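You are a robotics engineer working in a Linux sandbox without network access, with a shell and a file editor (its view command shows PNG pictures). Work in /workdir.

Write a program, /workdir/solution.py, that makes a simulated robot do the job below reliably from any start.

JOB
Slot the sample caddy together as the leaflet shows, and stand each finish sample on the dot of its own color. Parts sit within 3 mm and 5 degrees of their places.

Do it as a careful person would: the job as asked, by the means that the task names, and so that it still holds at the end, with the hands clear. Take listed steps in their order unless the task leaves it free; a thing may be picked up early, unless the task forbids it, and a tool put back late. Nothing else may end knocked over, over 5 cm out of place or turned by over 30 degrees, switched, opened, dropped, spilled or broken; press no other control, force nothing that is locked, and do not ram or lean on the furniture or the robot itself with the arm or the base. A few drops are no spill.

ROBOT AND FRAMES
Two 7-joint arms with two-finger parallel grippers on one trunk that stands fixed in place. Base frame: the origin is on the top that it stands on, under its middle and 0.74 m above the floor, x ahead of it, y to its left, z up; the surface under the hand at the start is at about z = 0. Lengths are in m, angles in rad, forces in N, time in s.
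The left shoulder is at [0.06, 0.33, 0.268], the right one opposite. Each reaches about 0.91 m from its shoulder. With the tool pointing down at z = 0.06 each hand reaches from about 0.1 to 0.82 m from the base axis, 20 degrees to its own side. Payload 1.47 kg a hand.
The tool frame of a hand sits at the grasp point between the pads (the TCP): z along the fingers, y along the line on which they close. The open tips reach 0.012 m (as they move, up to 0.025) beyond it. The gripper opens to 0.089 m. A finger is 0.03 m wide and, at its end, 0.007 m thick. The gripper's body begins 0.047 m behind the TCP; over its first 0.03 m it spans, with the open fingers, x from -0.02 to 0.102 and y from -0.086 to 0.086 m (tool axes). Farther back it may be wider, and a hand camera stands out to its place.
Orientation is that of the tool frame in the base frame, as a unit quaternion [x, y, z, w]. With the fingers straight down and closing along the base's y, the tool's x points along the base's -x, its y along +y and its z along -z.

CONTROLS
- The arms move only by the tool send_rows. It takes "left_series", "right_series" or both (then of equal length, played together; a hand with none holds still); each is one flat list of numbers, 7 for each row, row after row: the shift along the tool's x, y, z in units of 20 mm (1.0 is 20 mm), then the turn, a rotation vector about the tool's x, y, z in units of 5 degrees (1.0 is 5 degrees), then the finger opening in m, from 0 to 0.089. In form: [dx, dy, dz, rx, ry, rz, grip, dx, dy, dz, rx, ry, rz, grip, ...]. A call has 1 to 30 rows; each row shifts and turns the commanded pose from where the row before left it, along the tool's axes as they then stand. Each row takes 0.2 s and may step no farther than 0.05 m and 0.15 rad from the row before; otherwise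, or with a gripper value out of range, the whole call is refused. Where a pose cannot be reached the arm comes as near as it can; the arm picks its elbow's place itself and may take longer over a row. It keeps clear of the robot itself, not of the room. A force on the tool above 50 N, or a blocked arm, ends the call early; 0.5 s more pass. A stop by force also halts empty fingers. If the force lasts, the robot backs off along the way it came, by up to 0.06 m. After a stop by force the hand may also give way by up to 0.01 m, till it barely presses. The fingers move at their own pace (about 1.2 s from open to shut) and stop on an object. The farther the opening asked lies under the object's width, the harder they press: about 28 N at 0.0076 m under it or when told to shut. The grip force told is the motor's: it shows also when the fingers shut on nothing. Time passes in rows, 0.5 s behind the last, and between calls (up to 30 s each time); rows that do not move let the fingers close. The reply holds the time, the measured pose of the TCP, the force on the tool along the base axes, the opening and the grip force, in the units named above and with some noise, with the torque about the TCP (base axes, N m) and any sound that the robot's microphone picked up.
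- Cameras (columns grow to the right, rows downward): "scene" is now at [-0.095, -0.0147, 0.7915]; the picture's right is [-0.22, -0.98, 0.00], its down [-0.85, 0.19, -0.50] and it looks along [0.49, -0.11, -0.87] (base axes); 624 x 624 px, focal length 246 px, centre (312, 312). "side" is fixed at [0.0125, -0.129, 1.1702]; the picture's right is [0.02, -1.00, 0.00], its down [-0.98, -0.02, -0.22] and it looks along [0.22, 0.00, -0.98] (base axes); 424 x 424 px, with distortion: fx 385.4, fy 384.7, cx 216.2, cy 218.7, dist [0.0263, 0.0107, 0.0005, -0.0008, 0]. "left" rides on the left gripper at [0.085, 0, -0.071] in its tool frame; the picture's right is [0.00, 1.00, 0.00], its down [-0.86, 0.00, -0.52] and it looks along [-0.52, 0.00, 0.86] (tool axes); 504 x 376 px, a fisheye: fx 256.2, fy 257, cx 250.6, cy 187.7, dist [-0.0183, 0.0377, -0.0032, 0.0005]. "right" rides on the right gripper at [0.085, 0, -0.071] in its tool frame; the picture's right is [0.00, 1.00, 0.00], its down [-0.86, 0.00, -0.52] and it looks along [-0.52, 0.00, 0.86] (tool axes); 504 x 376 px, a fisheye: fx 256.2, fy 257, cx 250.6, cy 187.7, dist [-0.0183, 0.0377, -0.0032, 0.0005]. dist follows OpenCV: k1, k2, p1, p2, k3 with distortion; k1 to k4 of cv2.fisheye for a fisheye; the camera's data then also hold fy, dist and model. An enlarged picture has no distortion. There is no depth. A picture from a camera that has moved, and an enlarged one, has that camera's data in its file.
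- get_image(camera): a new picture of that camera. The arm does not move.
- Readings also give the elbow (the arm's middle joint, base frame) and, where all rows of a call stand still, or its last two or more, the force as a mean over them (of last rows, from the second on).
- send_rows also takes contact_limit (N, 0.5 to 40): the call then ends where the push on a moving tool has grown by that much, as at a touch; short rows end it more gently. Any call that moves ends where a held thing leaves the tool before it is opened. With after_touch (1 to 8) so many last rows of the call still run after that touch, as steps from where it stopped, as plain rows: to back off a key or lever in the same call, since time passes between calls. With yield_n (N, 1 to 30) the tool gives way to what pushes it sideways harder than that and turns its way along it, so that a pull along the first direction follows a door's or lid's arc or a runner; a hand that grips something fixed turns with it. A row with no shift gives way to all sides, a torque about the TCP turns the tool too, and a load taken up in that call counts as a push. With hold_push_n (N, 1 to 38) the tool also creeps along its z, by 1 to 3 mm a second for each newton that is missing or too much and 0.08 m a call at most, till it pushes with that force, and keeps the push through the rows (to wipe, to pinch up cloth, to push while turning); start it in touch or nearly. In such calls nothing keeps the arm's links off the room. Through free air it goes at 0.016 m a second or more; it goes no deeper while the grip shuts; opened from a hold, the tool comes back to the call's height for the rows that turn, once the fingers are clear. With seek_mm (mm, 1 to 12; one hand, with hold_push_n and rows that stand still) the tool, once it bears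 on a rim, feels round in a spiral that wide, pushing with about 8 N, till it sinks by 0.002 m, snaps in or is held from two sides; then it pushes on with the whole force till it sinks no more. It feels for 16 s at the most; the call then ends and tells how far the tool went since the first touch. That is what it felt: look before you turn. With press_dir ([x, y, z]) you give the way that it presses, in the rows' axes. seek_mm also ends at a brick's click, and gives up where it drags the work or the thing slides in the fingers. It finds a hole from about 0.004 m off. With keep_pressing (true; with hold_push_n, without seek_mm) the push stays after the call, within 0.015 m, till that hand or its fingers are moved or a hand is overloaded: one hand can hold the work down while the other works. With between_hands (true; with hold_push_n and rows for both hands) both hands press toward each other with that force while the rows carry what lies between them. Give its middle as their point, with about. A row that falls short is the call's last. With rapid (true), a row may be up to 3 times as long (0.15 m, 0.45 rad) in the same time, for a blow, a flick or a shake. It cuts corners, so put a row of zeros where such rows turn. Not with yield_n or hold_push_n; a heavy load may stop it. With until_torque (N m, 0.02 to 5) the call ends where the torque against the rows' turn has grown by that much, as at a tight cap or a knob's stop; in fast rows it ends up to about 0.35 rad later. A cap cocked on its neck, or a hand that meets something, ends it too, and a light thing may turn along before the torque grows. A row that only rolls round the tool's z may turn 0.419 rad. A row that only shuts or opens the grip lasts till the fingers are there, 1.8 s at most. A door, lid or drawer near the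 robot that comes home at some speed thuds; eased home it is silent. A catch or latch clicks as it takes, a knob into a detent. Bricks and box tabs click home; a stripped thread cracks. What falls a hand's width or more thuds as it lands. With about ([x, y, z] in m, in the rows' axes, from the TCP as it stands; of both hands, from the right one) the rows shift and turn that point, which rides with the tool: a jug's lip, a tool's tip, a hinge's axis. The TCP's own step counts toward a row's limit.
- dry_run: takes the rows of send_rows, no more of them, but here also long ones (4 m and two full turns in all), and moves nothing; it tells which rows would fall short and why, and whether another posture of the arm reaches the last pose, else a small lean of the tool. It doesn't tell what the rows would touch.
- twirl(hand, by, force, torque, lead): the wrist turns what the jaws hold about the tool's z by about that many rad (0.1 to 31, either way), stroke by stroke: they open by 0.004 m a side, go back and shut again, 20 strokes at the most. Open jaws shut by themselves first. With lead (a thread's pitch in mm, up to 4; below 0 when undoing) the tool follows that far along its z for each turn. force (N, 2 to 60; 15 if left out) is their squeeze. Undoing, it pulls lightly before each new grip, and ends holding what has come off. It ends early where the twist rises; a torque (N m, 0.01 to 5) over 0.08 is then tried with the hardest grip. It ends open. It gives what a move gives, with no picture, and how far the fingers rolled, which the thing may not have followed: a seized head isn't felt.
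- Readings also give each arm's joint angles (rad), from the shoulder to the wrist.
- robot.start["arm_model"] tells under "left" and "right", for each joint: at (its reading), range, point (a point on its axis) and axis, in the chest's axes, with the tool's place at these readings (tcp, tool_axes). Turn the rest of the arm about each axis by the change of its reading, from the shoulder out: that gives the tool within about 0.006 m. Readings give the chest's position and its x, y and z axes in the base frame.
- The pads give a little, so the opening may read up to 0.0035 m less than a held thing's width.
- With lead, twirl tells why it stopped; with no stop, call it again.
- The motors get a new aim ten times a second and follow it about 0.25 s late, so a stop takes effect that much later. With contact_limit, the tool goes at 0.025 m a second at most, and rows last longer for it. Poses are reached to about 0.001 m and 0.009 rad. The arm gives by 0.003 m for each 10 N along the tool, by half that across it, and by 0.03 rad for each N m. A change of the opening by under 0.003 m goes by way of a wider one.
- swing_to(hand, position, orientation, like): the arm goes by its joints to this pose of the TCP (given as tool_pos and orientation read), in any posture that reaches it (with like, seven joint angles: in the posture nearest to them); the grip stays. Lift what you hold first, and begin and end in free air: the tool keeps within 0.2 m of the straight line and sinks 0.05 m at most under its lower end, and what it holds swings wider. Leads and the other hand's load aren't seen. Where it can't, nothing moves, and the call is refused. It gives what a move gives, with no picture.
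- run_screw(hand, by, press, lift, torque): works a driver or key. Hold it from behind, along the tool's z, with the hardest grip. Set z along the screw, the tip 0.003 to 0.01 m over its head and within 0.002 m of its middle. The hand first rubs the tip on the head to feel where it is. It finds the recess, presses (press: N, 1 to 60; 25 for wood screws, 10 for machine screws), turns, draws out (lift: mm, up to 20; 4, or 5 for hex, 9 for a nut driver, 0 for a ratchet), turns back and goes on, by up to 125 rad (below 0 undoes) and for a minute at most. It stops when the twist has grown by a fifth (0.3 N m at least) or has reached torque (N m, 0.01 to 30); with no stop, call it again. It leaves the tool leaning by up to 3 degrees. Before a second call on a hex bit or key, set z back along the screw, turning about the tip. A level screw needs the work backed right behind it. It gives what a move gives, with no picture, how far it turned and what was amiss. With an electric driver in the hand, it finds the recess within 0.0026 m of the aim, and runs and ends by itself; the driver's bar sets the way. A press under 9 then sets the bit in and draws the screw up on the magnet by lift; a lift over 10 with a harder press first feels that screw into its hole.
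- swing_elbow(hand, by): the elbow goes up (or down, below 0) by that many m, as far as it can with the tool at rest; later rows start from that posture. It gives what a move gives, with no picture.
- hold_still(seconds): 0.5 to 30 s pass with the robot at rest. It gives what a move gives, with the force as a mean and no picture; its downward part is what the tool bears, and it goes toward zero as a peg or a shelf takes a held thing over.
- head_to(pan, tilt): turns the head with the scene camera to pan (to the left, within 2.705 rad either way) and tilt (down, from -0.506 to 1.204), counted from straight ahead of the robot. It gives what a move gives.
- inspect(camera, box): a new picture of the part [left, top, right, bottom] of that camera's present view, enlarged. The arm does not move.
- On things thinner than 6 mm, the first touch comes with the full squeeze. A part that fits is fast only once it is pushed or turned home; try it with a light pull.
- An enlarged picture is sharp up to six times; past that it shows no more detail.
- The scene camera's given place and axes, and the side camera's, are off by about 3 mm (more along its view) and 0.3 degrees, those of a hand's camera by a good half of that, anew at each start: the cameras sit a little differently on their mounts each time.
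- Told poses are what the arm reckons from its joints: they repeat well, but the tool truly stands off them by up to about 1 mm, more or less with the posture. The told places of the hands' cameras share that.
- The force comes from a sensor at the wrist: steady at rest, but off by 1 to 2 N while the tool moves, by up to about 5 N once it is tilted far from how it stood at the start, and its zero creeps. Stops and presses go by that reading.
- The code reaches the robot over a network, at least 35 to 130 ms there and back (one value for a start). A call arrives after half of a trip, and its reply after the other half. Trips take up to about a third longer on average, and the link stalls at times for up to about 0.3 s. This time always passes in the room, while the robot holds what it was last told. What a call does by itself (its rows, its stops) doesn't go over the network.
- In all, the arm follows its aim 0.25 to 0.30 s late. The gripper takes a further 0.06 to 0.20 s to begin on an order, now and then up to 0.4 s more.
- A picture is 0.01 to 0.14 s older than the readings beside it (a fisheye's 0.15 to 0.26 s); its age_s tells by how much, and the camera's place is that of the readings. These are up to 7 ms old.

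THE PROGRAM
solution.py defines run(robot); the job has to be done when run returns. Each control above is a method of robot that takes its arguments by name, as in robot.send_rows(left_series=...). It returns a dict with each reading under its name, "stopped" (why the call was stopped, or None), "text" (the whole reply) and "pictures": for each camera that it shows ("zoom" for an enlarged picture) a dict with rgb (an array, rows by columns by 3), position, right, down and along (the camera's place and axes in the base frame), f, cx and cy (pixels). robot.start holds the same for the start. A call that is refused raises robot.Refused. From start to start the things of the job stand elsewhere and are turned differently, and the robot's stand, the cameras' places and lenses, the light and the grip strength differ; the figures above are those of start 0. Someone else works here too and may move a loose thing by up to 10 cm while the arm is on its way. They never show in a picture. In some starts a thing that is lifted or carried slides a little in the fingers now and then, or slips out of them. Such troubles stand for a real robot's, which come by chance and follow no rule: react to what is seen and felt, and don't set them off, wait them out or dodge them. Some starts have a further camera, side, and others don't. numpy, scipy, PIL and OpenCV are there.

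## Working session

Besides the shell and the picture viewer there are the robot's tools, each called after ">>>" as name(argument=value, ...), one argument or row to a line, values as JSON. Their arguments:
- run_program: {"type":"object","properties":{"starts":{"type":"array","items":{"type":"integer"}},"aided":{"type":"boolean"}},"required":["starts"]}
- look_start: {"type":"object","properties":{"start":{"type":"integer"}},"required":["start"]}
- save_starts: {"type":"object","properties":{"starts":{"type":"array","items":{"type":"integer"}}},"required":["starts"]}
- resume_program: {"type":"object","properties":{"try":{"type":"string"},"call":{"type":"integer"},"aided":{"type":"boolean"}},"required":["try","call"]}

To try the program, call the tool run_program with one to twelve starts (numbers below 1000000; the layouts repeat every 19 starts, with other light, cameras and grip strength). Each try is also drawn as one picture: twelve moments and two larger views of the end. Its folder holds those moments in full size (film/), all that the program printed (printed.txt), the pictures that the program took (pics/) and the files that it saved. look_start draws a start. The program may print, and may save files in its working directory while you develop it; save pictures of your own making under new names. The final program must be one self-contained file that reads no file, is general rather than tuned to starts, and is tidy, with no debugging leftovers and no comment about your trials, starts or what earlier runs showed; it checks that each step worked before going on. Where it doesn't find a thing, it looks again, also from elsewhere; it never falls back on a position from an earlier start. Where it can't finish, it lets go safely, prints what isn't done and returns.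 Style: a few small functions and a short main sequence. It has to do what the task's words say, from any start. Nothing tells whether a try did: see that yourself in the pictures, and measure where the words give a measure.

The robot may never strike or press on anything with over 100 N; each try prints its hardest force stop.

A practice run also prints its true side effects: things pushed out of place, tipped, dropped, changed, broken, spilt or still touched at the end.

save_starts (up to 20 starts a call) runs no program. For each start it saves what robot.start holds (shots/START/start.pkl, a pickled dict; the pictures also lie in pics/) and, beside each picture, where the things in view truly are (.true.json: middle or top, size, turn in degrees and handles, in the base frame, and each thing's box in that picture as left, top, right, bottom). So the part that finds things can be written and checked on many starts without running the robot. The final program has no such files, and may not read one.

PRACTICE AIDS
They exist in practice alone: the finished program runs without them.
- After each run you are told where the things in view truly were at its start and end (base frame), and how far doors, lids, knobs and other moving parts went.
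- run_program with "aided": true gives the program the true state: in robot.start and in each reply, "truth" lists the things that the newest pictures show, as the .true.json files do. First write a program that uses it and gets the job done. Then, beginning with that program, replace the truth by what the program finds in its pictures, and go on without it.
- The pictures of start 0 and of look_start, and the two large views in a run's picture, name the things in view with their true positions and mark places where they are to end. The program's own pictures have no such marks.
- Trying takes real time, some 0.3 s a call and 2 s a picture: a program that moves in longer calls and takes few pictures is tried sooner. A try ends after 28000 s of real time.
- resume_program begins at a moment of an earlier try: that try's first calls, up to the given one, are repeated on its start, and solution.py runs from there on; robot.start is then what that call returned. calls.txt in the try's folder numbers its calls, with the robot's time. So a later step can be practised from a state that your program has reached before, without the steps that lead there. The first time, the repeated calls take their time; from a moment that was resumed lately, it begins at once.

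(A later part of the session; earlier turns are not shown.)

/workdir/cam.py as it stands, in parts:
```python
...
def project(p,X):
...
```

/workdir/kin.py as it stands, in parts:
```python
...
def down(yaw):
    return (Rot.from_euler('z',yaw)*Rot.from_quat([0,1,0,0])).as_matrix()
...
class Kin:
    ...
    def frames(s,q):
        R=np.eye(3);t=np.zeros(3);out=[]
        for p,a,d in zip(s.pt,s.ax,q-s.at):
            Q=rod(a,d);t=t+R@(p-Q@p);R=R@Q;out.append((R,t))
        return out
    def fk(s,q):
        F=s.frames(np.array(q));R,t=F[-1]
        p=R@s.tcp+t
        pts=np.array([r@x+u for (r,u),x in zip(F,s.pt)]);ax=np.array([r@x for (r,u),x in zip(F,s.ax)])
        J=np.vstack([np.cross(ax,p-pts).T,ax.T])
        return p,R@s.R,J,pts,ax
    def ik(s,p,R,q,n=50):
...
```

```bash
cd /workdir; cat > solution.py <<'E'
import numpy as np, pickle,sys,time
sys.path.insert(0,'/workdir')
from kin import *
from PIL import Image
from scipy.spatial.transform import Rotation as Rot
def save(r,name):
    for c,p in r['pictures'].items():
        Image.fromarray(p['rgb']).save(f'{name}_{c}.png'); pickle.dump(r,open(f'{name}_{c}.pkl','wb'))
def short(r,h):
    return {k:v for k,v in r.items() if k.startswith(h) or k in('clock','stopped')}
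def run(robot):
    K={h:Kin(robot.start,h) for h in('left','right')}
    def swing(h,q):
        p,R=K[h].fk(q)[:2]
        try:
            t=time.time()
            r=robot.swing_to(hand=h,position=[float(x) for x in p],orientation=[float(x) for x in Rot.from_matrix(R).as_quat()],like=[float(x) for x in q])
            print(h,np.round(q,3),np.round(p,4),time.time()-t,r['text'])
        except robot.Refused as e: print('refused',e)
    r=robot.dry_run(right_series=[0,0,1,0,0,0,0.089]*3);print(r)
    r=robot.dry_run(right_series=[-30,0,1,0,0,0,0.089]);print(r)
    # right arm in a vertical plane, seen from the side
    q,e=K['right'].ik(np.array([0.45,-0.33,0.3]),down(0),np.array([0,-0.1,0,1.8,0,1.3,-3.0]));print(q,e)
    swing('right',q)
    R=np.array([[0,0,-1.],[-1,0,0],[0,1,0]]).T
    Rl=Rot.from_euler('z',-np.pi/2).as_matrix()@down(0)@Rot.from_euler('y',-1.0).as_matrix()
    q2,e=K['left'].ik(np.array([0.33,0.12,0.42]),Rl,np.array(robot.start['left_joint angles']));print(q2,e)
    swing('left',q2)
    save(robot.get_image(camera='left'),'a')
    save(robot.get_image(camera='side'),'a')
    robot.head_to(pan=-0.9,tilt=0.7)
    save(robot.get_image(camera='scene'),'a')
    q,e=K['right'].ik(np.array([0.3,-0.12,0.3]),down(0),np.array([0.7,-0.1,0,1.8,0,1.3,-2.4]));print(q,e)
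    swing('right',q)
    save(robot.get_image(camera='left'),'b')
    save(robot.get_image(camera='side'),'b')
    save(robot.get_image(camera='scene'),'b')
    r=robot.swing_elbow(hand='right',by=-0.05);print(r['text'])
    for i in range(3):
        r=robot.send_rows(right_series=[0,0,0,0,0,0,0.089]);print(short(r,'right'))
    for i in range(6):
        r=robot.send_rows(right_series=[0.015,0,0,0,0,0,0.089]);print(short(r,'right'))
    for g in (0.06,0.03,0.006,0):
        r=robot.send_rows(right_series=[0,0,0,0,0,0,g]);print(short(r,'right'))
        save(robot.get_image(camera='right'),f'g{g}')
        save(robot.get_image(camera='left'),f'g{g}')
E
```

```text
(no output)
```

>>> run_program(
  starts=[2],
  aided=true,
)

```text
start 2: the program ran to its end; ended at 28 s after 34 calls; force stops 0; side effects: none; picture: runs/004_start2/film.png
truly, at the start (base frame, m): short divider middle [0.372, 0.398, 0.036], turned -6.0 degrees; short divider middle [0.376, 0.437, 0.036], turned -6.0 degrees; short divider middle [0.38, 0.477, 0.036], turned -6.0 degrees; short divider middle [0.384, 0.517, 0.036], turned -6.0 degrees; long side middle [0.333, 0.025, 0.031], turned -6.0 degrees; long side middle [0.328, -0.02, 0.031], turned -6.0 degrees; handle panel middle [0.323, -0.065, 0.069], turned -6.0 degrees; corner clip middle [0.205, 0.106, 0.011], turned -94.0 degrees; corner clip middle [0.302, -0.113, 0.011], turned 159.0 degrees; corner clip middle [0.088, 0.004, 0.011], turned -12.0 degrees; corner clip middle [0.176, 0.048, 0.011], turned -173.0 degrees; white finish sample middle [0.431, -0.247, 0.04], turned 158.0 degrees; yellow finish sample middle [0.553, 0.617, 0.04], turned 113.0 degrees; red finish sample middle [0.493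, 0.154, 0.04], turned -17.0 degrees; grey finish sample middle [0.389, 0.653, 0.04], turned 125.0 degrees; brown finish sample middle [0.519, 0.478, 0.04], turned -168.0 degrees
truly, at the end (base frame, m): short divider middle [0.372, 0.398, 0.036], turned -6.0 degrees; short divider middle [0.376, 0.437, 0.036], turned -6.0 degrees; short divider middle [0.38, 0.477, 0.036], turned -6.0 degrees; short divider middle [0.384, 0.517, 0.036], turned -6.0 degrees; long side middle [0.333, 0.025, 0.031], turned -6.0 degrees; long side middle [0.328, -0.02, 0.031], turned -6.0 degrees; handle panel middle [0.323, -0.065, 0.069], turned -6.0 degrees; corner clip middle [0.205, 0.106, 0.011], turned -94.0 degrees; corner clip middle [0.302, -0.113, 0.011], turned 159.0 degrees; corner clip middle [0.088, 0.004, 0.011], turned -12.0 degrees; corner clip middle [0.176, 0.048, 0.011], turned -173.0 degrees; white finish sample middle [0.431, -0.247, 0.04], turned 158.0 degrees; yellow finish sample middle [0.553, 0.617, 0.04], turned 113.0 degrees; red finish sample middle [0.493, 0.154, 0.04], turned -17.0 degrees; grey finish sample middle [0.389, 0.653, 0.04], turned 125.0 degrees; brown finish sample middle [0.519, 0.478, 0.04], turned -168.0 degrees
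1.759, -0.824, -0.723, 2.307, -0.506, 1.52, -1.892], 'right_elbow': [0.1288, -0.508, 0.4961], "right joints allow a turn about the tool's z of": [6.283, -1.92]}
{'stopped': None, 'clock': 20.5, 'right_tool_pos': [0.2993, -0.1204, 0.3], 'right_orientation': [0.002, 1.0, 0.001, 0.0], 'right_ft_force': [-0.1, -0.2, 0.0], 'right_moment': [0.04, -0.01, 0.0], 'right_finger_gap': 0.0887, 'right_finger_force': 0.0, 'right_joint angles': [1.759, -0.824, -0.723, 2.307, -0.506, 1.52, -1.892], 'right_elbow': [0.1288, -0.508, 0.4961], "right joints allow a turn about the tool's z of": [6.283, -1.92]}
{'stopped': None, 'clock': 22.0, 'right_tool_pos': [0.2993, -0.1204, 0.3], 'right_orientation': [0.002, 1.0, 0.001, 0.0], 'right_ft_force': [0.1, -0.2, 0.2], 'right_mean force': [-0.1, -0.26, -0.01], 'right_moment': [0.03, 0.01, 0.0], 'right_finger_gap': 0.0599, 'right_finger_force': 0.1, 'right_joint angles': [1.759, -0.824, -0.723, 2.307, -0.506, 1.52, -1.892], 'right_elbow': [0.1288, -0.508, 0.4961], "right joints allow a turn about the tool's z of": [6.283, -1.92]}
{'stopped': None, 'clock': 23.9, 'right_tool_pos': [0.2993, -0.1204, 0.2999], 'right_orientation': [0.002, 1.0, 0.001, 0.0], 'right_ft_force': [0.0, -0.3, 0.0], 'right_mean force': [0.01, -0.25, 0.1], 'right_moment': [0.05, -0.01, 0.0], 'right_finger_gap': 0.0301, 'right_finger_force': 0.0, 'right_joint angles': [1.759, -0.824, -0.723, 2.309, -0.506, 1.518, -1.892], 'right_elbow': [0.1288, -0.508, 0.4961], "right joints allow a turn about the tool's z of": [6.283, -1.92]}
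{'stopped': None, 'clock': 26.0, 'right_tool_pos': [0.2993, -0.1204, 0.2999], 'right_orientation': [0.002, 1.0, 0.001, 0.0], 'right_ft_force': [-0.1, -0.3, 0.2], 'right_mean force': [-0.06, -0.28, 0.23], 'right_moment': [0.06, -0.02, 0.0], 'right_finger_gap': 0.0059, 'right_finger_force': 0.1, 'right_joint angles': [1.759, -0.824, -0.723, 2.309, -0.506, 1.518, -1.892], 'right_elbow': [0.1288, -0.508, 0.4961], "right joints allow a turn about the tool's z of": [6.283, -1.92]}
{'stopped': None, 'clock': 27.8, 'right_tool_pos': [0.2993, -0.1204, 0.2998], 'right_orientation': [0.002, 1.0, 0.001, 0.0], 'right_ft_force': [0.0, -0.4, 0.1], 'right_mean force': [0.04, -0.29, 0.23], 'right_moment': [0.06, 0.0, 0.0], 'right_finger_gap': 0.0, 'right_finger_force': 18.3, 'right_joint angles': [1.759, -0.824, -0.723, 2.309, -0.506, 1.518, -1.892], 'right_elbow': [0.1288, -0.508, 0.4961], "right joints allow a turn about the tool's z of": [6.283, -1.92]}
```

```bash
cd /workdir/runs/004_start2; cat calls.txt | head -16| tr '\n' ';'; head -2 printed.txt | cut -c1-900;  grep -v -E "^(chest|head|(left|right)_(ft|mom|fing))" printed.txt | sed -n 3,48p| cut -c1-200; grep "^{'stopped'" printed.txt | cut -c1-130 | sed -n 3,11p; python3 -c "
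from PIL import Image
import numpy as np,cv2
f=lambda n:cv2.resize(np.array(Image.open(n)),None,fx=1,fy=1)
def pad(a,h=624): return np.pad(a,((0,h-a.shape[0]),(0,0),(0,0)))
r=[np.hstack([pad(f(f'{k}_{c}.png')) for c in ('left','side','scene')]) for k in 'ab']
Image.fromarray(np.vstack(r)).save('/workdir/view/a.png')
"
```

```text
1 0.1 s dry_run;2 0.2 s dry_run;3 2.6 s swing_to;4 4.6 s swing_to;5 4.8 s get_image;6 5.0 s get_image;7 7.2 s head_to;8 7.3 s get_image;9 9.9 s swing_to;10 10.0 s get_image;11 10.3 s get_image;12 10.6 s get_image;13 12.7 s swing_elbow;14 13.5 s send_rows;15 14.4 s send_rows;16 15.3 s send_rows;{'stopped': None, 'text': 'every row is in reach', 'every row is in reach': '', 'truth': [{'name': 'short divider', 'centre': [0.372, 0.398, 0.036], 'size': [0.144, 0.006, 0.06], 'yaw': -6.0, 'tilt': 0, 'foot_top_z': [0.006, 0.066]}, {'name': 'short divider', 'centre': [0.376, 0.437, 0.036], 'size': [0.144, 0.006, 0.06], 'yaw': -6.0, 'tilt': 0, 'foot_top_z': [0.006, 0.066]}, {'name': 'short divider', 'centre': [0.38, 0.477, 0.036], 'size': [0.144, 0.006, 0.06], 'yaw': -6.0, 'tilt': 0, 'foot_top_z': [0.006, 0.066]}, {'name': 'short divider', 'centre': [0.384, 0.517, 0.036], 'size': [0.144, 0.006, 0.06], 'yaw': -6.0, 'tilt': 0, 'foot_top_z': [0.006, 0.066]}, {'name': 'long side', 'centre': [0.333, 0.025, 0.031], 'size': [0.226, 0.006, 0.05], 'yaw': -6.0, 'tilt': 0, 'foot_top_z': [0.006, 0.056]}, {'name': 'long side', 'centre': [0.328, -0.02, 0.031], 'size': [0.226, 0.006, 0.05], 'yaw': -6.
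{'stopped': None, 'text': 'right hand would fall short: row 1 (row 1: the arm is stretched; short by 0.412 m and 0.0 rad; no clear posture reaches the last pose from here)', 'right hand would fall short': 'row 1 (row 1: the arm is stretched; short by 0.412 m and 0.0 rad; no clear posture reaches the last pose from here)', 'truth': [{'name': 'short divider', 'centre': [0.372, 0.398, 0.036], 'size': [0.144, 0.006, 0.06], 'yaw': -6.0, 'tilt': 0, 'foot_top_z': [0.006, 0.066]}, {'name': 'short divider', 'centre': [0.376, 0.437, 0.036], 'size': [0.144, 0.006, 0.06], 'yaw': -6.0, 'tilt': 0, 'foot_top_z': [0.006, 0.066]}, {'name': 'short divider', 'centre': [0.38, 0.477, 0.036], 'size': [0.144, 0.006, 0.06], 'yaw': -6.0, 'tilt': 0, 'foot_top_z': [0.006, 0.066]}, {'name': 'short divider', 'centre': [0.384, 0.517, 0.036], 'size': [0.144, 0.006, 0.06], 'yaw': -6.0, 'tilt': 0, 'foot_top_z': [0.006, 
[ 0.28607378 -0.31176866 -0.24803936  2.14109348 -0.07812622  1.30413433
 -3.05433   ] 0.017608490727997826
right [ 0.286 -0.312 -0.248  2.141 -0.078  1.304 -3.054] [ 0.45 -0.33  0.3 ] 2.052586793899536 clock: 2.6
left_tool_pos: [0.3626, 0.5281, 0.3491]
left_orientation: [0.0, 1.0, 0.0, 0.0]
left_joint angles: [-0.867, -0.405, 0.227, 2.079, 0.089, 1.459, 2.473]
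left_elbow: [0.0251, 0.2701, 0.5579]
right_tool_pos: [0.4504, -0.3283, 0.3001]
right_orientation: [0.01, 1.0, 0.001, -0.001]
right_joint angles: [0.288, -0.309, -0.246, 2.138, -0.075, 1.306, -3.051]
right_elbow: [0.0251, -0.3541, 0.5631]
[-0.17855999 -0.73030188  0.1252262   2.40210172  1.07740387  1.59297141
  1.43228216] 6.363317598984059e-07
left [-0.179 -0.73   0.125  2.402  1.077  1.593  1.432] [0.33 0.12 0.42] 1.7282779216766357 clock: 4.6
left_tool_pos: [0.3303, 0.1195, 0.4202]
left_orientation: [0.622, 0.62, -0.339, 0.338]
left_joint angles: [-0.168, -0.726, 0.12, 2.4, 1.072, 1.588, 1.435]
left_elbow: [-0.0931, 0.2978, 0.5219]
right_tool_pos: [0.4503, -0.3285, 0.3001]
right_orientation: [0.01, 1.0, 0.001, -0.001]
right_joint angles: [0.288, -0.309, -0.246, 2.138, -0.075, 1.306, -3.051]
right_elbow: [0.0251, -0.3541, 0.5631]
[ 0.7104822  -0.54978608  0.00620103  2.33880765  0.00335875  1.35260529
 -2.42646282] 1.675351076261712e-07
right [ 0.71  -0.55   0.006  2.339  0.003  1.353 -2.426] [ 0.3  -0.12  0.3 ] 2.4129831790924072 clock: 9.9
left_tool_pos: [0.3306, 0.1197, 0.4201]
left_orientation: [0.621, 0.62, -0.34, 0.338]
left_joint angles: [-0.168, -0.726, 0.119, 2.4, 1.073, 1.588, 1.435]
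left_elbow: [-0.092, 0.2981, 0.5219]
right_tool_pos: [0.3001, -0.1201, 0.3]
right_orientation: [0.002, 1.0, 0.001, 0.0]
right_joint angles: [0.717, -0.55, 0.0, 2.339, 0.002, 1.353, -2.423]
right_elbow: [-0.022, -0.4011, 0.5452]
clock: 12.7
left_tool_pos: [0.3306, 0.1198, 0.42]
left_orientation: [0.621, 0.62, -0.34, 0.338]
left_joint angles: [-0.168, -0.726, 0.119, 2.4, 1.073, 1.588, 1.435]
left_elbow: [-0.092, 0.2981, 0.5219]
right_tool_pos: [0.3006, -0.1203, 0.3]
right_orientation: [0.002, 1.0, 0.001, -0.001]
right_joint angles: [1.763, -0.824, -0.728, 2.304, -0.51, 1.52, -1.894]
right_elbow: [0.1299, -0.508, 0.4962]
{'stopped': None, 'clock': 13.5, 'right_tool_pos': [0.3005, -0.1204, 0.2999], 'right_orientation': [0.002, 1.0, 0.001, 0.0], 'right_ft_force': [0.0, 0.0, -0.2], 'right_mean force': [-0.07, -0.12, -0.1
{'stopped': None, 'clock': 14.4, 'right_tool_pos': [0.3005, -0.1204, 0.2999], 'right_orientation': [0.002, 1.0, 0.001, 0.0], 'right_ft_force': [-0.1, 0.1, -0.2], 'right_mean force': [-0.09, -0.06, -0.
{'stopped': None, 'clock': 15.3, 'right_tool_pos': [0.3005, -0.1204, 0.2999], 'right_orientation': [0.002, 1.0, 0.001, 0.0], 'right_ft_force': [-0.2, -0.1, -0.2], 'right_mean force': [-0.1, 0.02, -0.2
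{'stopped': None, 'clock': 16.1, 'right_tool_pos': [0.3005, -0.1204, 0.2999], 'right_orientation': [0.002, 1.0, 0.001, 0.0], 'right_ft_force': [0.0, 0.0, -0.3], 'right_moment': [0.01, -0.01, 0.0], 'ri
{'stopped': None, 'clock': 13.5, 'right_tool_pos': [0.3005, -0.1204, 0.2999], 'right_orientation': [0.002, 1.0, 0.001, 0.0], 'righ
{'stopped': None, 'clock': 14.4, 'right_tool_pos': [0.3005, -0.1204, 0.2999], 'right_orientation': [0.002, 1.0, 0.001, 0.0], 'righ
{'stopped': None, 'clock': 15.3, 'right_tool_pos': [0.3005, -0.1204, 0.2999], 'right_orientation': [0.002, 1.0, 0.001, 0.0], 'righ
{'stopped': None, 'clock': 16.1, 'right_tool_pos': [0.3005, -0.1204, 0.2999], 'right_orientation': [0.002, 1.0, 0.001, 0.0], 'righ
{'stopped': None, 'clock': 17.0, 'right_tool_pos': [0.3005, -0.1204, 0.2999], 'right_orientation': [0.002, 1.0, 0.001, 0.0], 'righ
{'stopped': None, 'clock': 17.9, 'right_tool_pos': [0.2993, -0.1205, 0.2999], 'right_orientation': [0.002, 1.0, 0.001, 0.0], 'righ
{'stopped': None, 'clock': 18.8, 'right_tool_pos': [0.2993, -0.1204, 0.3], 'right_orientation': [0.002, 1.0, 0.001, 0.0], 'right_f
{'stopped': None, 'clock': 19.6, 'right_tool_pos': [0.2993, -0.1204, 0.3], 'right_orientation': [0.002, 1.0, 0.001, 0.0], 'right_f
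{'stopped': None, 'clock': 20.5, 'right_tool_pos': [0.2993, -0.1204, 0.3], 'right_orientation': [0.002, 1.0, 0.001, 0.0], 'right_f
```

View /workdir/view/a.png

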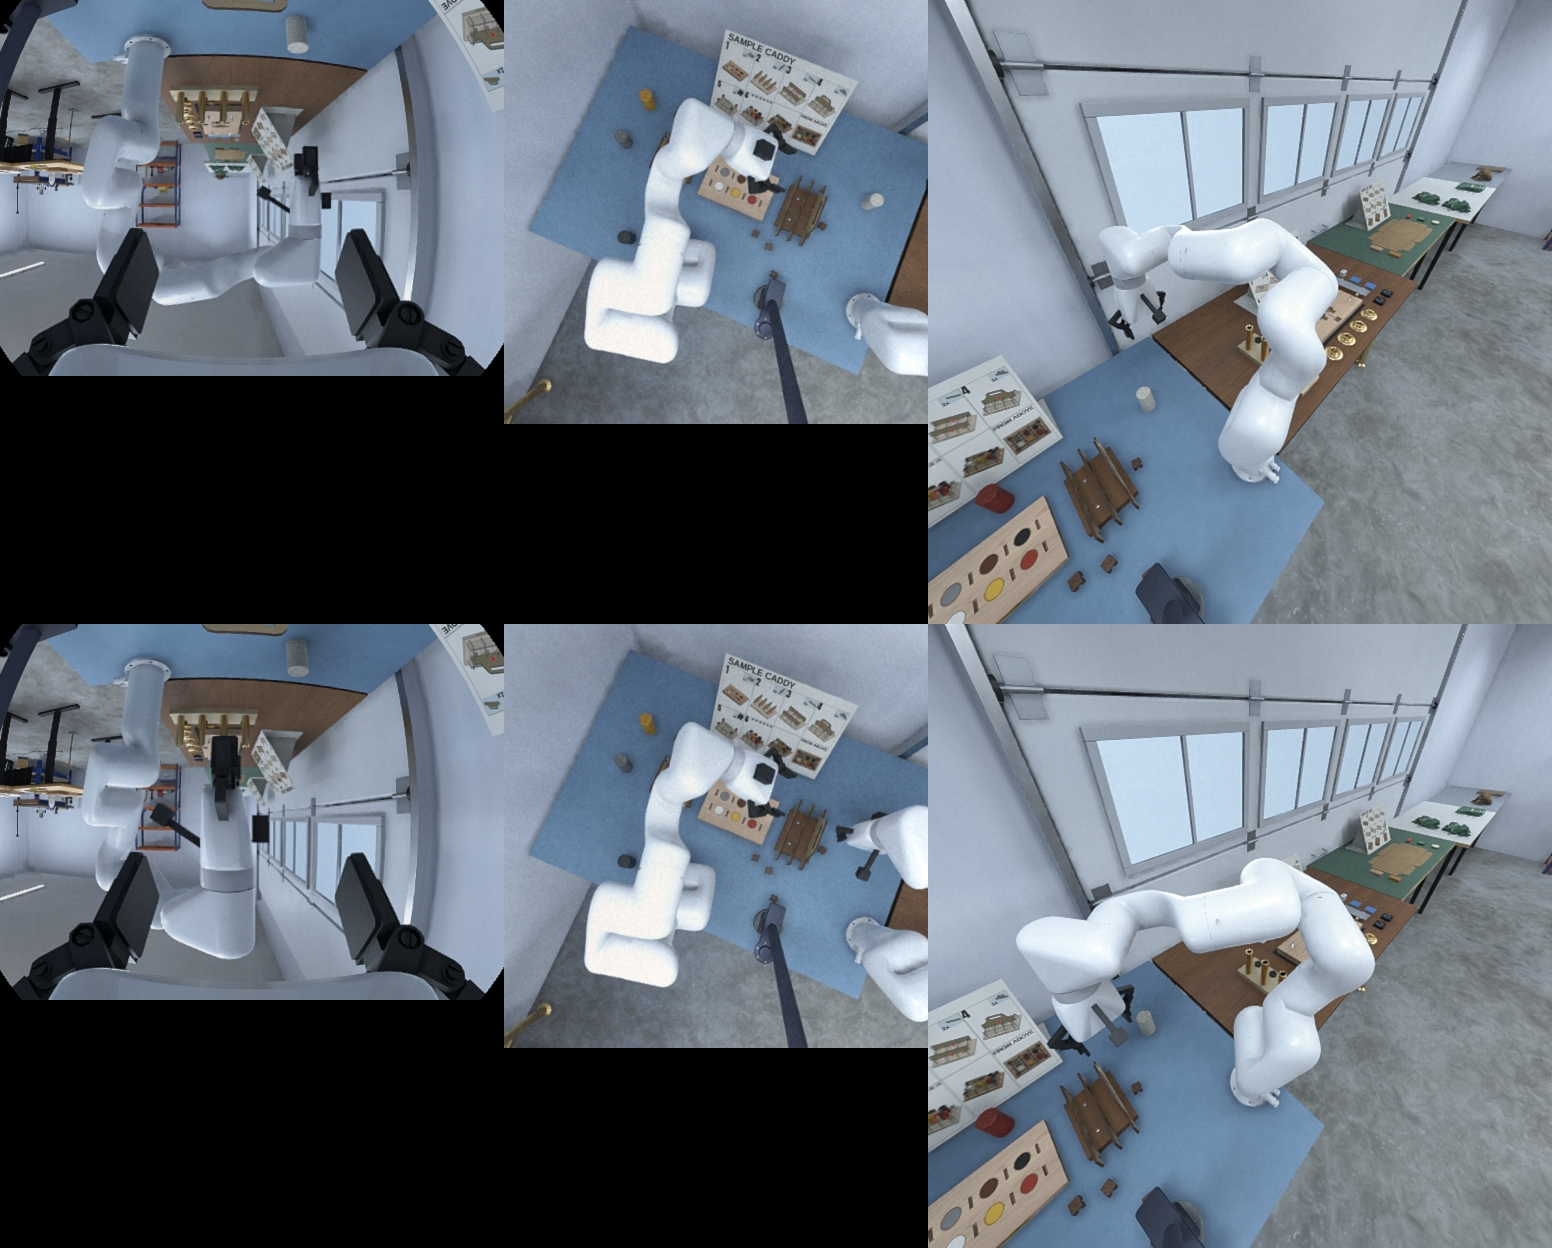

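```bash
cd /workdir; cat > ov.py <<'E'
from kin import *;from cam import *
from PIL import Image
# link, a, b (relative to shoulder, zero posture, right arm), radius
CAPS=[(-1,(0,0,-.25),(0,0,-.11),.05),
(0,(0,0,-.11),(0,0,0),.052),(0,(0,-.005,0),(0,.03,0),.055),
(1,(0,.09,0),(0,.08,.08),.052),(1,(0,.08,.08),(0,0,.16),.052),(1,(0,0,.16),(0,0,.2),.05),
(2,(0,0,.2),(.0525,0,.293),.052),(2,(.0525,0,.293),(.0525,-.04,.293),.052),
(3,(.0525,-.085,.293),(.0,-.075,.35),.05),(3,(0,-.075,.35),(-.025,0,.39),.05),(3,(-.025,0,.39),(-.025,0,.47),.048),
(4,(-.025,0,.47),(-.025,.06,.57),.04),(4,(-.025,.06,.57),(-.025,.06,.6355),.04),
(5,(-.025,0,.6355),(-.101,0,.6),.048),(5,(-.101,0,.6),(-.101,0,.71),.045)]
def spheres(k,q,h):
    F0=k.frames(np.zeros(7));F=k.frames(np.array(q));S=k.pt[0];out=[]
    for l,a,b,r in CAPS:
        for t in np.linspace(0,1,3):
            x=(np.array(a)*(1-t)+np.array(b)*t)*[1,MIR[h],1]+S
            if l>=0:
                x=F0[l][0].T@(x-F0[l][1]);x=F[l][0]@x+F[l][1]
            out.append((x,r,l))
    return out
MIR={'right':1,'left':-1}
def draw(p,sp,sc=2):
    im=cv2.resize(p['rgb'],None,fx=sc,fy=sc,interpolation=cv2.INTER_CUBIC)
    cols=[(255,0,0),(0,160,0),(0,0,255),(255,0,255),(255,128,0),(0,200,200),(0,0,0)]
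    for x,r,l in sp:
        d=x-p['position'];n=np.linalg.norm(d)
        if d@p['along']<0.1: continue
        d/=n;u=np.cross(d,[.3,.5,.8]);u/=np.linalg.norm(u);v=np.cross(d,u);t=np.linspace(0,6.29,30)[:,None]
        uv=project(p,x+r*(np.cos(t)*u+np.sin(t)*v))*sc
        cv2.polylines(im,[uv.astype(np.int32)],True,cols[l],1)
    return im
if __name__=='__main__':
    s=pickle.load(open('shots/2/start.pkl','rb'));K={h:Kin(s,h) for h in MIR}
    Qr={'a':[0.288, -0.309, -0.246, 2.138, -0.075, 1.306, -3.051],'b':[0.717, -0.55, 0.0, 2.339, 0.002, 1.353, -2.423]};ql=[-0.168, -0.726, 0.119, 2.4, 1.073, 1.588, 1.435]
    rows=[]
    for n in 'ab':
        sp=spheres(K['right'],Qr[n],'right');sl=spheres(K['left'],ql,'left')
        L=lambda c:pickle.load(open(f'runs/004_start2/{n}_{c}.pkl','rb'))['pictures'][c]
        rows.append(np.hstack([draw(L('left'),sp)[:750,100:750],draw(L('side'),sl)[50:800,100:650],draw(L('scene'),sp)[300:1050,150:950]]))
    Image.fromarray(np.vstack(rows)).save('view/a.png')
E
python3 ov.py
```

```text
(no output)
```

View /workdir/view/a.png

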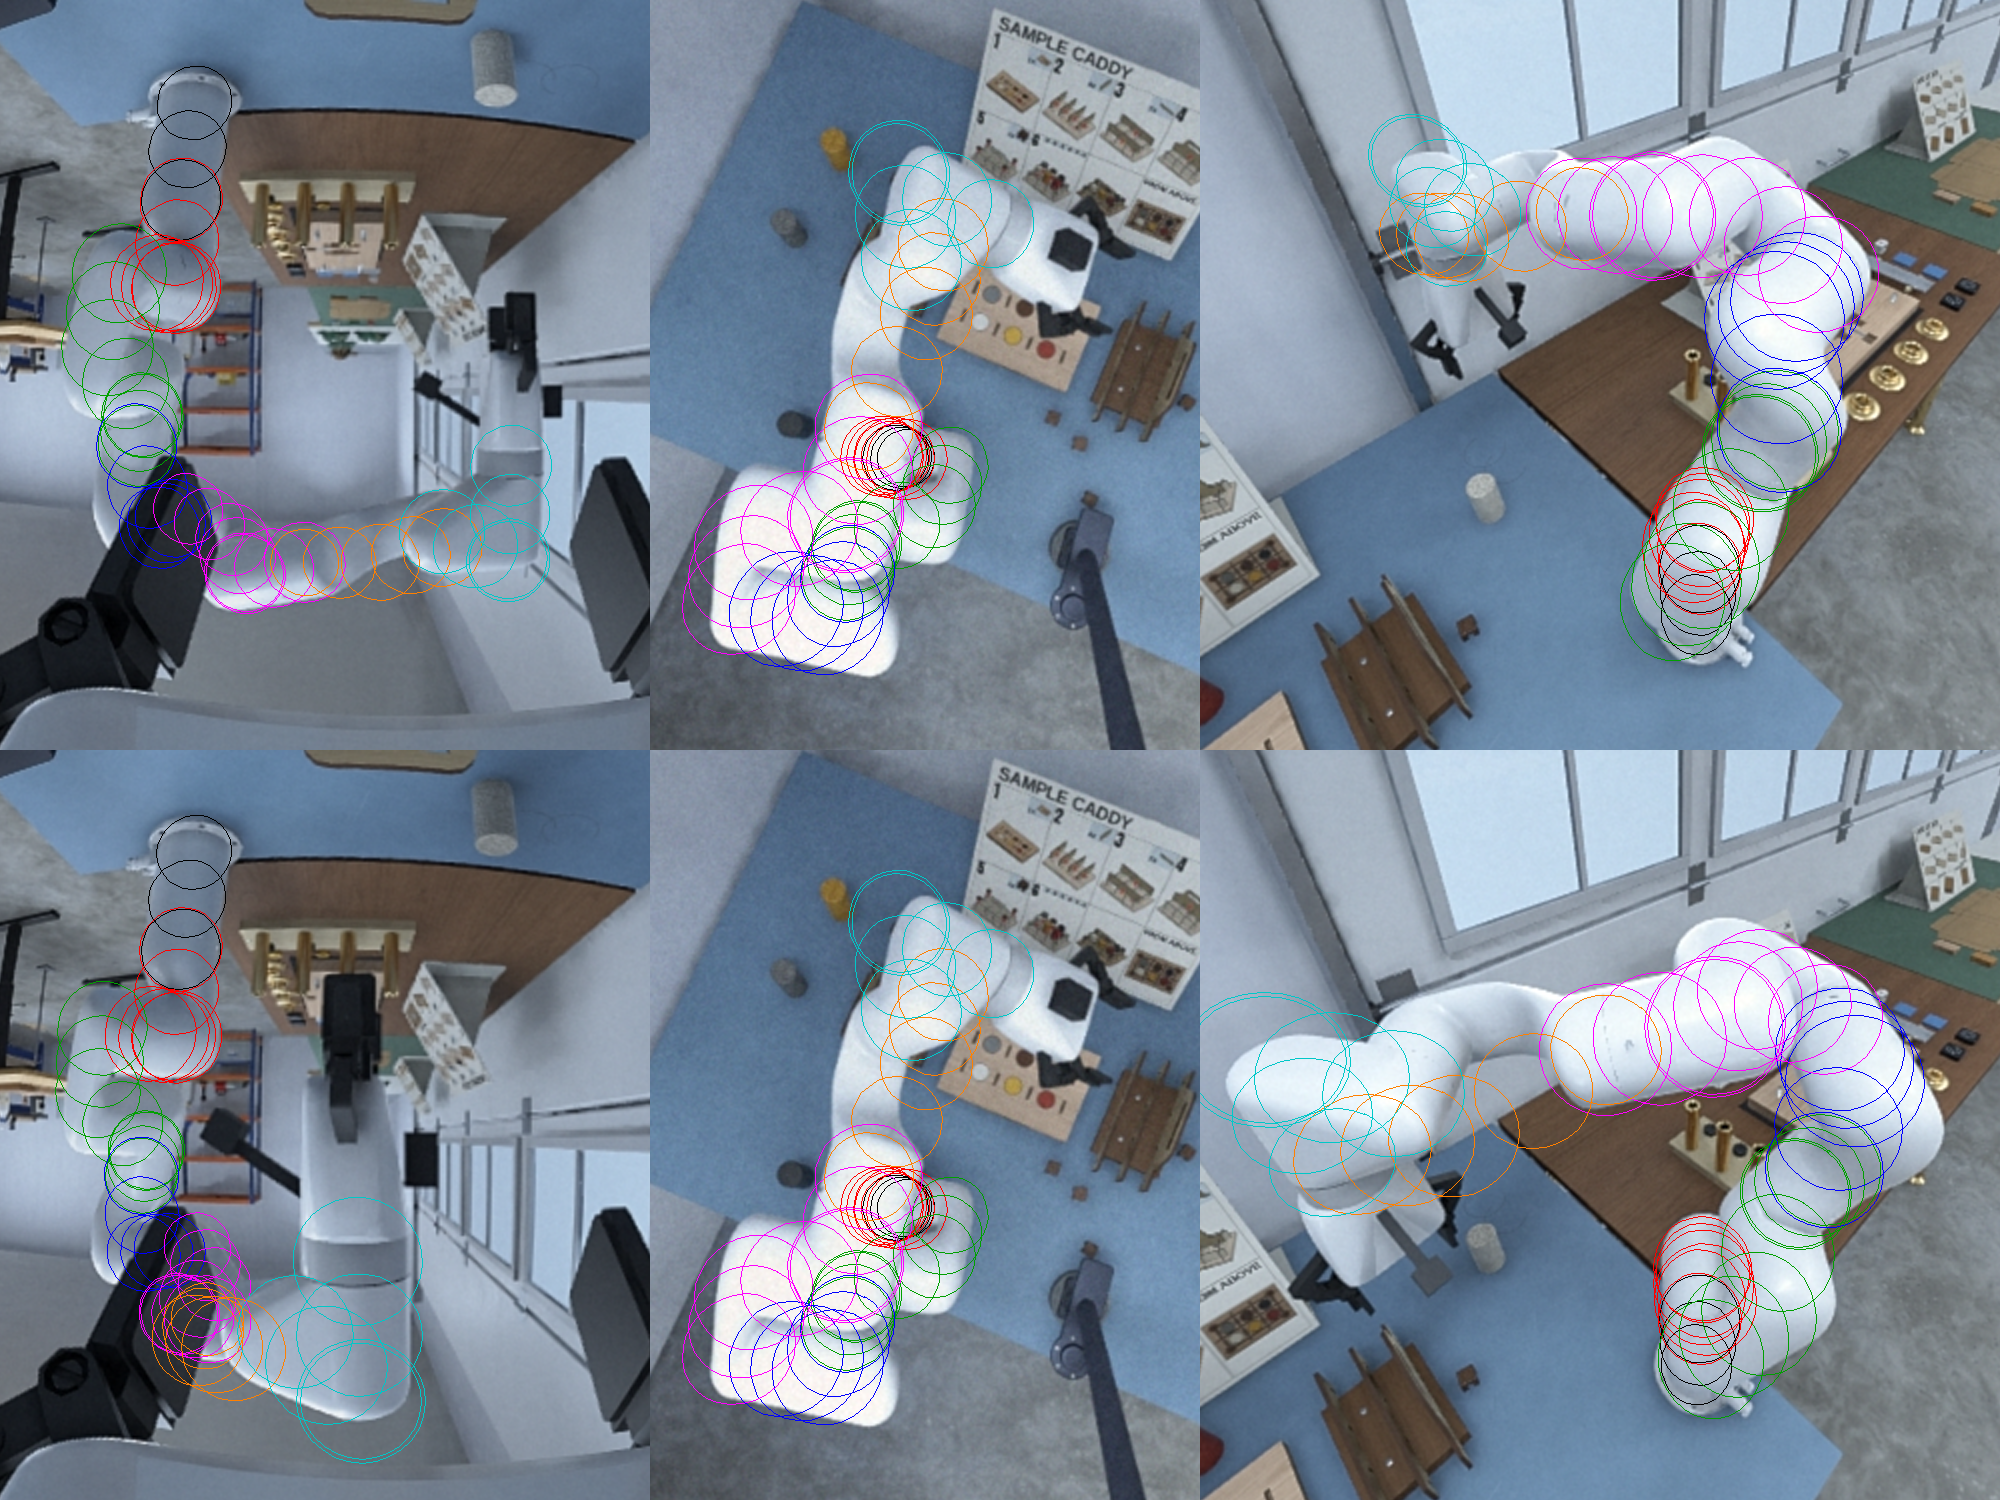

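```bash
cd /workdir; cat > exp.py <<'E'
import numpy as np, pickle,sys,time
from kin import *
from cam import project
from PIL import Image
from scipy.spatial.transform import Rotation as Rot
def save(r,name):
    for c,p in r['pictures'].items():
        Image.fromarray(p['rgb']).save(f'{name}_{c}.png'); pickle.dump(r,open(f'{name}_{c}.pkl','wb'))
def fl(a): return [float(x) for x in np.ravel(a)]
class Arm:
    def __init__(s,robot,h):
        s.r=robot;s.h=h;s.k=Kin(robot.start,h);s.g=0.089;s.take(robot.start);s.p,s.R=s.mp,s.mR
    def take(s,r,tag=''):
        h=s.h;s.last=r
        s.mp=np.array(r[h+'_tool_pos']);s.mR=Rot.from_quat(r[h+'_orientation']).as_matrix();s.q=np.array(r[h+'_joint angles'])
        if r['stopped']: s.p,s.R=s.mp,s.mR
        if tag: print(tag,h,r['clock'],s.mp,'err',np.round((s.mp-s.p)*1e3,1),np.round(np.degrees(Rot.from_matrix(s.mR@s.R.T).as_rotvec()),2),'F',r[h+'_ft_force'],r[h+'_moment'],'gap',r[h+'_finger_gap'],r[h+'_finger_force'],r['stopped'] or '',[l for l in r['text'].split('\n') if not l.startswith(('left','right','chest','head','clock','stop','hardest')) or 'lean' in l])
        return r
    def swing(s,p,R,q0=None):
        q,e=s.k.ik(np.array(p),R,s.q if q0 is None else q0,200);assert e<1e-3,(q,e)
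        r=s.r.swing_to(hand=s.h,position=fl(p),orientation=fl(Rot.from_matrix(R).as_quat()),like=fl(q))
        s.p,s.R=np.array(p,float),R
        return s.take(r,'swing')
    def move(s,p=None,R=None,g=None,step=0.04,**k):
        p=s.p if p is None else np.array(p,float);R=s.R if R is None else R
        if g is not None: s.g=g
        rv=Rot.from_matrix(s.R.T@R).as_rotvec()
        n=int(min(30,max(1,np.ceil(np.linalg.norm(p-s.p)/step),np.ceil(np.linalg.norm(rv)/0.14))))
        rows=[]
        for i in range(n):
            Ri=s.R@Rot.from_rotvec(rv*i/n).as_matrix()
            rows+=list(Ri.T@(p-s.p)/n/0.02)+list(np.degrees(rv/n)/5)+[s.g]
        r=s.r.send_rows(**{s.h+'_series':fl(rows)},**k)
        s.p,s.R=p,R
        return s.take(r,'move')
def zoom(robot,cam,p,X,w,nm):
    u,v=project(p,X);H,W=p['rgb'].shape[:2]
    u=np.clip(u,w,W-w);v=np.clip(v,w,H-w)
    r=robot.inspect(camera=cam,box=[int(u-w),int(v-w),int(u+w),int(v+w)]);save(r,nm);return r['pictures']['zoom']
def shot(robot,cam,nm):
    r=robot.get_image(camera=cam);save(r,nm);return r['pictures'][cam]
E
cat > solution.py <<'E'
import sys;sys.path.insert(0,'/workdir')
from exp import *
def run(robot):
    L=Arm(robot,'left');R=Arm(robot,'right');Y=np.radians(-6)
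    # observer: camera level, looking along -y
    Rl=Rot.from_euler('z',-np.pi/2).as_matrix()@down(0)@Rot.from_euler('y',-0.85).as_matrix()
    L.swing([0.33,0.26,0.30],Rl,[-0.168, -0.726, 0.12, 2.4, 1.072, 1.588, 1.435])
    S=np.array([0.33,-0.05,0.24])
    R.swing(S,down(0),[0.717, -0.55, 0.0, 2.339, 0.002, 1.353, -2.423])
    for g in (0.089,0.006):
        R.move(g=g);p=shot(robot,'left',f'side{g}');zoom(robot,'left',p,S+[0,0,0.05],85,f'side{g}')
    R.move(R=down(-np.pi/2))
    for g in (0.006,0.024,0.045,0.06,0.089):
        R.move(g=g);zoom(robot,'left',p,S+[0,0,0.05],85,f'front{g}')
    def show(nm,c,top,depth,w,dz):
        c=np.array(c)
        R.move([*c,0.22],down(Y),g=0.024)
        R.move([*c,top+0.05]);shot(robot,'right',nm+'_pre')
        R.move([*c,top-depth+0.025],contact_limit=8,step=0.02)
        R.move(g=0);shot(robot,'right',nm+'_grip')
        z=R.p[2]
        R.move([*c,z+0.03],step=0.01);R.move([*c,0.26]);R.move(S,down(0))
        shot(robot,'right',nm+'_held')
        zoom(robot,'left',p,S+[0,0,-dz],w,nm)
        zoom(robot,'left',p,S+[0.045,0,-dz-0.005],42,nm+'2')
        R.move([*c,0.26],down(Y));R.move([*c,z+0.03]);R.move([*c,z],contact_limit=5,step=0.01);R.move(g=0.024);R.move([*c,0.22])
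    show('div',[0.372,0.198],0.066,0.02,62,0.035) if False else None
    show('long',[0.333,-0.175],0.056,0.02,95,0.03)
    show('handle',[0.323,-0.265],0.131,0.018,95,0.07)
    c=[0.172,-0.089]
    R.move([0.25,-0.1,0.22],down(np.radians(-27)),g=0.045);R.move([*c,0.1]);R.move([*c,0.038],contact_limit=8,step=0.02);R.move(g=0);R.move([*c,0.1]);shot(robot,'right','clip_held')
    R.move([0.25,-0.1,0.22]);R.move(S+[0,0.1,0.03],down(0));zoom(robot,'left',p,S+[0,0.1,0.0],42,'clip')
    R.move([0.25,-0.1,0.22],down(np.radians(-27)));R.move([*c,0.06]);R.move([*c,0.038],contact_limit=5,step=0.01);R.move(g=0.045);R.move([*c,0.15]);R.move([0.25,-0.1,0.22]);R.move(S,down(0))
    L.swing([0.33,0.2,0.32],down(0),[0.3,-0.3,0,2,0,1.3,-2.6]);L.move([0.372,0.198,0.22],down(Y))
    Rr=Rot.from_euler('z',np.pi/2).as_matrix()@down(0)@Rot.from_euler('y',-0.85).as_matrix()
    R.swing([0.33,-0.26,0.30],Rr,[-0.168, -0.726, 0.12, 2.4, 1.072, 1.588, 1.435])
    c=[0.372,0.198];L.move([*c,0.116],g=0.024);shot(robot,'left','div_pre');L.move([*c,0.071],contact_limit=8,step=0.02);L.move(g=0);shot(robot,'left','div_grip')
    L.move([*c,0.1],step=0.01);L.move([*c,0.24]);S=np.array([0.33,0.05,0.24]);L.move(S,down(0));shot(robot,'left','div_held')
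    p=shot(robot,'right','obs');zoom(robot,'right',p,S+[0,0,-0.035],62,'div');zoom(robot,'right',p,S+[0.04,0,-0.035],42,'div2')
E
```

```text
(no output)
```

>>> run_program(
  starts=[12],
  aided=true,
)

```text
start 12: the program ran to its end; ended at 114 s after 84 calls; force stops 0; side effects: caddy divider0 is still touched; picture: runs/005_start12/film.png
truly, at the start (base frame, m): short divider middle [0.372, 0.198, 0.036], turned -6.0 degrees; short divider middle [0.376, 0.237, 0.036], turned -6.0 degrees; short divider middle [0.38, 0.277, 0.036], turned -6.0 degrees; short divider middle [0.384, 0.317, 0.036], turned -6.0 degrees; long side middle [0.333, -0.175, 0.031], turned -6.0 degrees; long side middle [0.328, -0.22, 0.031], turned -6.0 degrees; handle panel middle [0.323, -0.265, 0.069], turned -6.0 degrees; corner clip middle [0.061, -0.219, 0.011], turned 23.0 degrees; corner clip middle [0.26, -0.446, 0.011], turned 177.0 degrees; corner clip middle [0.172, -0.089, 0.011], turned -27.0 degrees; corner clip middle [0.073, -0.166, 0.011], turned -159.0 degrees; white finish sample middle [0.306, -0.39, 0.04], turned 96.0 degrees; yellow finish sample middle [0.467, 0.376, 0.04], turned -146.0 degrees; red finish sample middle [0.495, -0.052, 0.04], turned 59.0 degrees; grey finish sample middle [0.164, 0.306, 0.04], turned 17.0 degrees; brown finish sample middle [0.554, 0.25, 0.04], turned 76.0 degrees
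truly, at the end (base frame, m): short divider middle [0.33, 0.051, 0.203], turned 0.0 degrees; short divider middle [0.376, 0.237, 0.036], turned -6.0 degrees; short divider middle [0.38, 0.277, 0.036], turned -6.0 degrees; short divider middle [0.384, 0.317, 0.036], turned -6.0 degrees; long side middle [0.333, -0.175, 0.031], turned -6.0 degrees; long side middle [0.328, -0.22, 0.031], turned -6.0 degrees; handle panel middle [0.323, -0.264, 0.069], turned -6.0 degrees; corner clip middle [0.061, -0.219, 0.011], turned 23.0 degrees; corner clip middle [0.26, -0.446, 0.011], turned 177.0 degrees; corner clip middle [0.172, -0.088, 0.011], turned -27.0 degrees; corner clip middle [0.073, -0.166, 0.011], turned -159.0 degrees; white finish sample middle [0.306, -0.39, 0.04], turned 96.0 degrees; yellow finish sample middle [0.467, 0.376, 0.04], turned -146.0 degrees; red finish sample middle [0.495, -0.052, 0.04], turned 59.0 degrees; grey finish sample middle [0.164, 0.306, 0.04], turned 17.0 degrees; brown finish sample middle [0.554, 0.25, 0.04], turned 76.0 degrees
 right 76.3 [ 0.2505 -0.1006  0.2199] err [ 0.5 -0.6 -0.1] [-0.22  0.05  0.18] F [-0.2, 0.1, -0.3] [-0.02, -0.01, 0.01] gap 0.0228 23.2  []
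move right 78.7 [0.3298 0.0502 0.27  ] err [-0.2  0.2  0. ] [-0.23 -0.11 -0.11] F [-0.3, 0.2, -0.3] [-0.03, -0.04, 0.0] gap 0.0228 23.3  []
move right 81.4 [ 0.2498 -0.0997  0.2208] err [-0.2  0.3  0.8] [-0.14 -0.08  0.18] F [-0.2, -0.4, -0.1] [0.06, -0.02, 0.0] gap 0.0228 22.8  []
move right 83.0 [ 0.1719 -0.089   0.0604] err [-0.1  0.   0.4] [-0.14 -0.08  0.18] F [0.2, -0.3, -0.2] [0.02, 0.03, 0.0] gap 0.0228 22.7  []
move right 84.5 [ 0.1723 -0.0885  0.0386] err [0.3 0.5 0.6] [-0.14 -0.08  0.18] F [-0.1, -0.2, 0.3] [0.03, -0.02, 0.01] gap 0.0228 23.3  []
move right 86.0 [ 0.1722 -0.0885  0.0385] err [0.2 0.5 0.5] [-0.11  0.03  0.18] F [-0.2, 0.2, -0.2] [-0.03, -0.02, 0.0] gap 0.0453 0.1  []
move right 87.2 [ 0.1719 -0.0888  0.151 ] err [-0.1  0.2  1. ] [ 0.2  -0.16  0.18] F [0.1, -0.1, -0.3] [0.01, 0.02, 0.01] gap 0.0453 0.1  []
move right 89.2 [ 0.2498 -0.0989  0.2198] err [-0.2  1.1 -0.2] [-0.11  0.03  0.18] F [0.1, 0.2, -0.3] [-0.04, 0.02, 0.0] gap 0.0453 0.1  []
move right 90.9 [ 0.3297 -0.0493  0.2404] err [-0.3  0.7  0.4] [0.11 0.   0.  ] F [0.1, -0.1, -0.1] [0.0, 0.0, 0.0] gap 0.0453 0.0  []
swing left 95.9 [0.3298 0.1995 0.3198] err [-0.2 -0.5 -0.2] [ 0.23 -0.23 -0.23] F [0.1, 0.5, -0.2] [-0.09, 0.01, 0.01] gap 0.0888 0.0  []
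move left 97.2 [0.372  0.1978 0.2202] err [ 0.  -0.2  0.2] [0.23 0.1  0.16] F [0.2, 0.1, 0.1] [-0.03, 0.02, 0.01] gap 0.0888 0.0  []
swing right 101.8 [ 0.3293 -0.2601  0.2999] err [-0.7 -0.1 -0.1] [-0.21  0.07  0.03] F [-0.5, 0.3, 0.2] [-0.04, -0.07, -0.07] gap 0.0453 0.1  []
move left 103.6 [0.3714 0.1979 0.1161] err [-0.6 -0.1  0.1] [ 0.11 -0.12  0.04] F [0.2, 0.1, -0.1] [-0.03, 0.04, 0.01] gap 0.0237 0.0  []
move left 106.2 [0.3722 0.198  0.0711] err [0.2 0.  0.1] [ 0.1  -0.23  0.04] F [0.2, 0.1, -0.1] [-0.02, 0.01, 0.02] gap 0.0237 0.1  []
move left 107.7 [0.3716 0.198  0.0708] err [-0.4  0.  -0.2] [ 0.11 -0.12  0.04] F [0.2, 0.2, -0.1] [-0.05, 0.03, 0.01] gap 0.006 22.3  []
move left 109.1 [0.3715 0.1975 0.1001] err [-0.5 -0.5  0.1] [ 0.11 -0.12  0.04] F [0.4, -0.2, -0.5] [0.02, 0.07, 0.01] gap 0.006 22.9  []
move left 110.6 [0.3716 0.1979 0.2401] err [-0.4 -0.1  0.1] [ 0.11 -0.12  0.04] F [0.4, 0.1, -0.4] [-0.04, 0.06, 0.01] gap 0.006 22.5  []
move left 112.8 [0.3297 0.0508 0.2398] err [-0.3  0.8 -0.2] [-0.23 -0.11  0.  ] F [0.0, 0.3, -0.5] [-0.06, 0.01, 0.01] gap 0.006 23.4  []
```

```bash
cd /workdir/runs/005_start12; cut -c1-170 printed.txt | sed -n 9,22p; python3 -c "
from PIL import Image
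import numpy as np,cv2
f=lambda n:np.array(Image.open(n+'_zoom.png'))[::-1,::-1]
N=[['side0.089','side0.006','front0.006','front0.089'],['long','long2','handle','handle2'],['div','div2','clip','front0.045']]
Image.fromarray(np.vstack([np.hstack([f(n) for n in r]) for r in N])).save('/workdir/view/a.png')
"
```

```text
move right 19.7 [ 0.3299 -0.0495  0.2396] err [-0.1  0.5 -0.4] [ 0.   -0.16 -0.  ] F [-0.1, 0.1, -0.3] [-0.02, -0.01, 0.01] gap 0.0597 0.0  []
move right 21.4 [ 0.3299 -0.0495  0.2396] err [-0.1  0.5 -0.4] [ 0.   -0.16 -0.  ] F [-0.1, -0.1, -0.1] [0.0, -0.01, 0.01] gap 0.0885 0.0  []
move right 24.5 [ 0.3331 -0.1751  0.2206] err [ 0.1 -0.1  0.6] [ 0.1  -0.23  0.04] F [-0.3, 0.0, -0.2] [0.0, -0.04, 0.0] gap 0.0237 0.0  []
move right 25.7 [ 0.3328 -0.1747  0.1058] err [-0.2  0.3 -0.2] [ 0.    0.   -0.19] F [-0.1, -0.1, 0.1] [0.01, -0.01, 0.01] gap 0.0237 0.0  []
move right 28.4 [ 0.3331 -0.1752  0.0609] err [ 0.1 -0.2 -0.1] [ 0.11 -0.12 -0.19] F [-0.2, 0.4, 0.0] [-0.06, -0.03, 0.01] gap 0.0237 0.1  []
move right 29.8 [ 0.333  -0.1753  0.0607] err [ 0.  -0.3 -0.3] [-0.01 -0.11 -0.19] F [-0.1, 0.3, 0.1] [-0.05, -0.02, 0.01] gap 0.006 22.8  []
move right 31.3 [ 0.3331 -0.1752  0.0912] err [ 0.1 -0.2  0.2] [-0.01 -0.11 -0.19] F [-0.5, 0.3, -0.5] [-0.05, -0.07, 0.0] gap 0.006 22.2  []
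move right 32.9 [ 0.3327 -0.1747  0.2604] err [-0.3  0.3  0.4] [-0.01 -0.11 -0.19] F [-0.3, 0.0, -0.3] [0.0, -0.05, 0.0] gap 0.006 22.3  []
move right 34.5 [ 0.3298 -0.0492  0.2401] err [-0.2  0.8  0.1] [0.11 0.11 0.  ] F [-0.1, 0.5, -0.2] [-0.07, 0.0, 0.01] gap 0.006 21.9  []
move right 36.7 [ 0.333  -0.1754  0.2604] err [ 0.  -0.4  0.4] [0.13 0.34 0.16] F [0.0, -0.2, -0.9] [0.02, 0.0, 0.0] gap 0.006 22.0  []
move right 38.4 [ 0.3334 -0.1749  0.0914] err [0.4 0.1 0.4] [0.01 0.23 0.16] F [0.0, 0.3, -0.4] [-0.05, 0.01, 0.01] gap 0.006 22.4  []
move right 40.2 [ 0.3333 -0.1749  0.0616] err [0.3 0.1 0.6] [-0.01 -0.23  0.16] F [-0.4, -0.2, -0.3] [0.02, -0.06, 0.01] gap 0.006 21.7  []
move right 41.4 [ 0.3333 -0.1749  0.0615] err [0.3 0.1 0.5] [-0.01 -0.23  0.16] F [-0.1, 0.1, 0.1] [-0.01, -0.02, 0.01] gap 0.024 0.0  []
move right 42.9 [ 0.3328 -0.1755  0.2205] err [-0.2 -0.5  0.5] [ 0.1  -0.35  0.04] F [-0.6, 0.2, -0.1] [-0.02, -0.1, 0.01] gap 0.024 0.0  []
```

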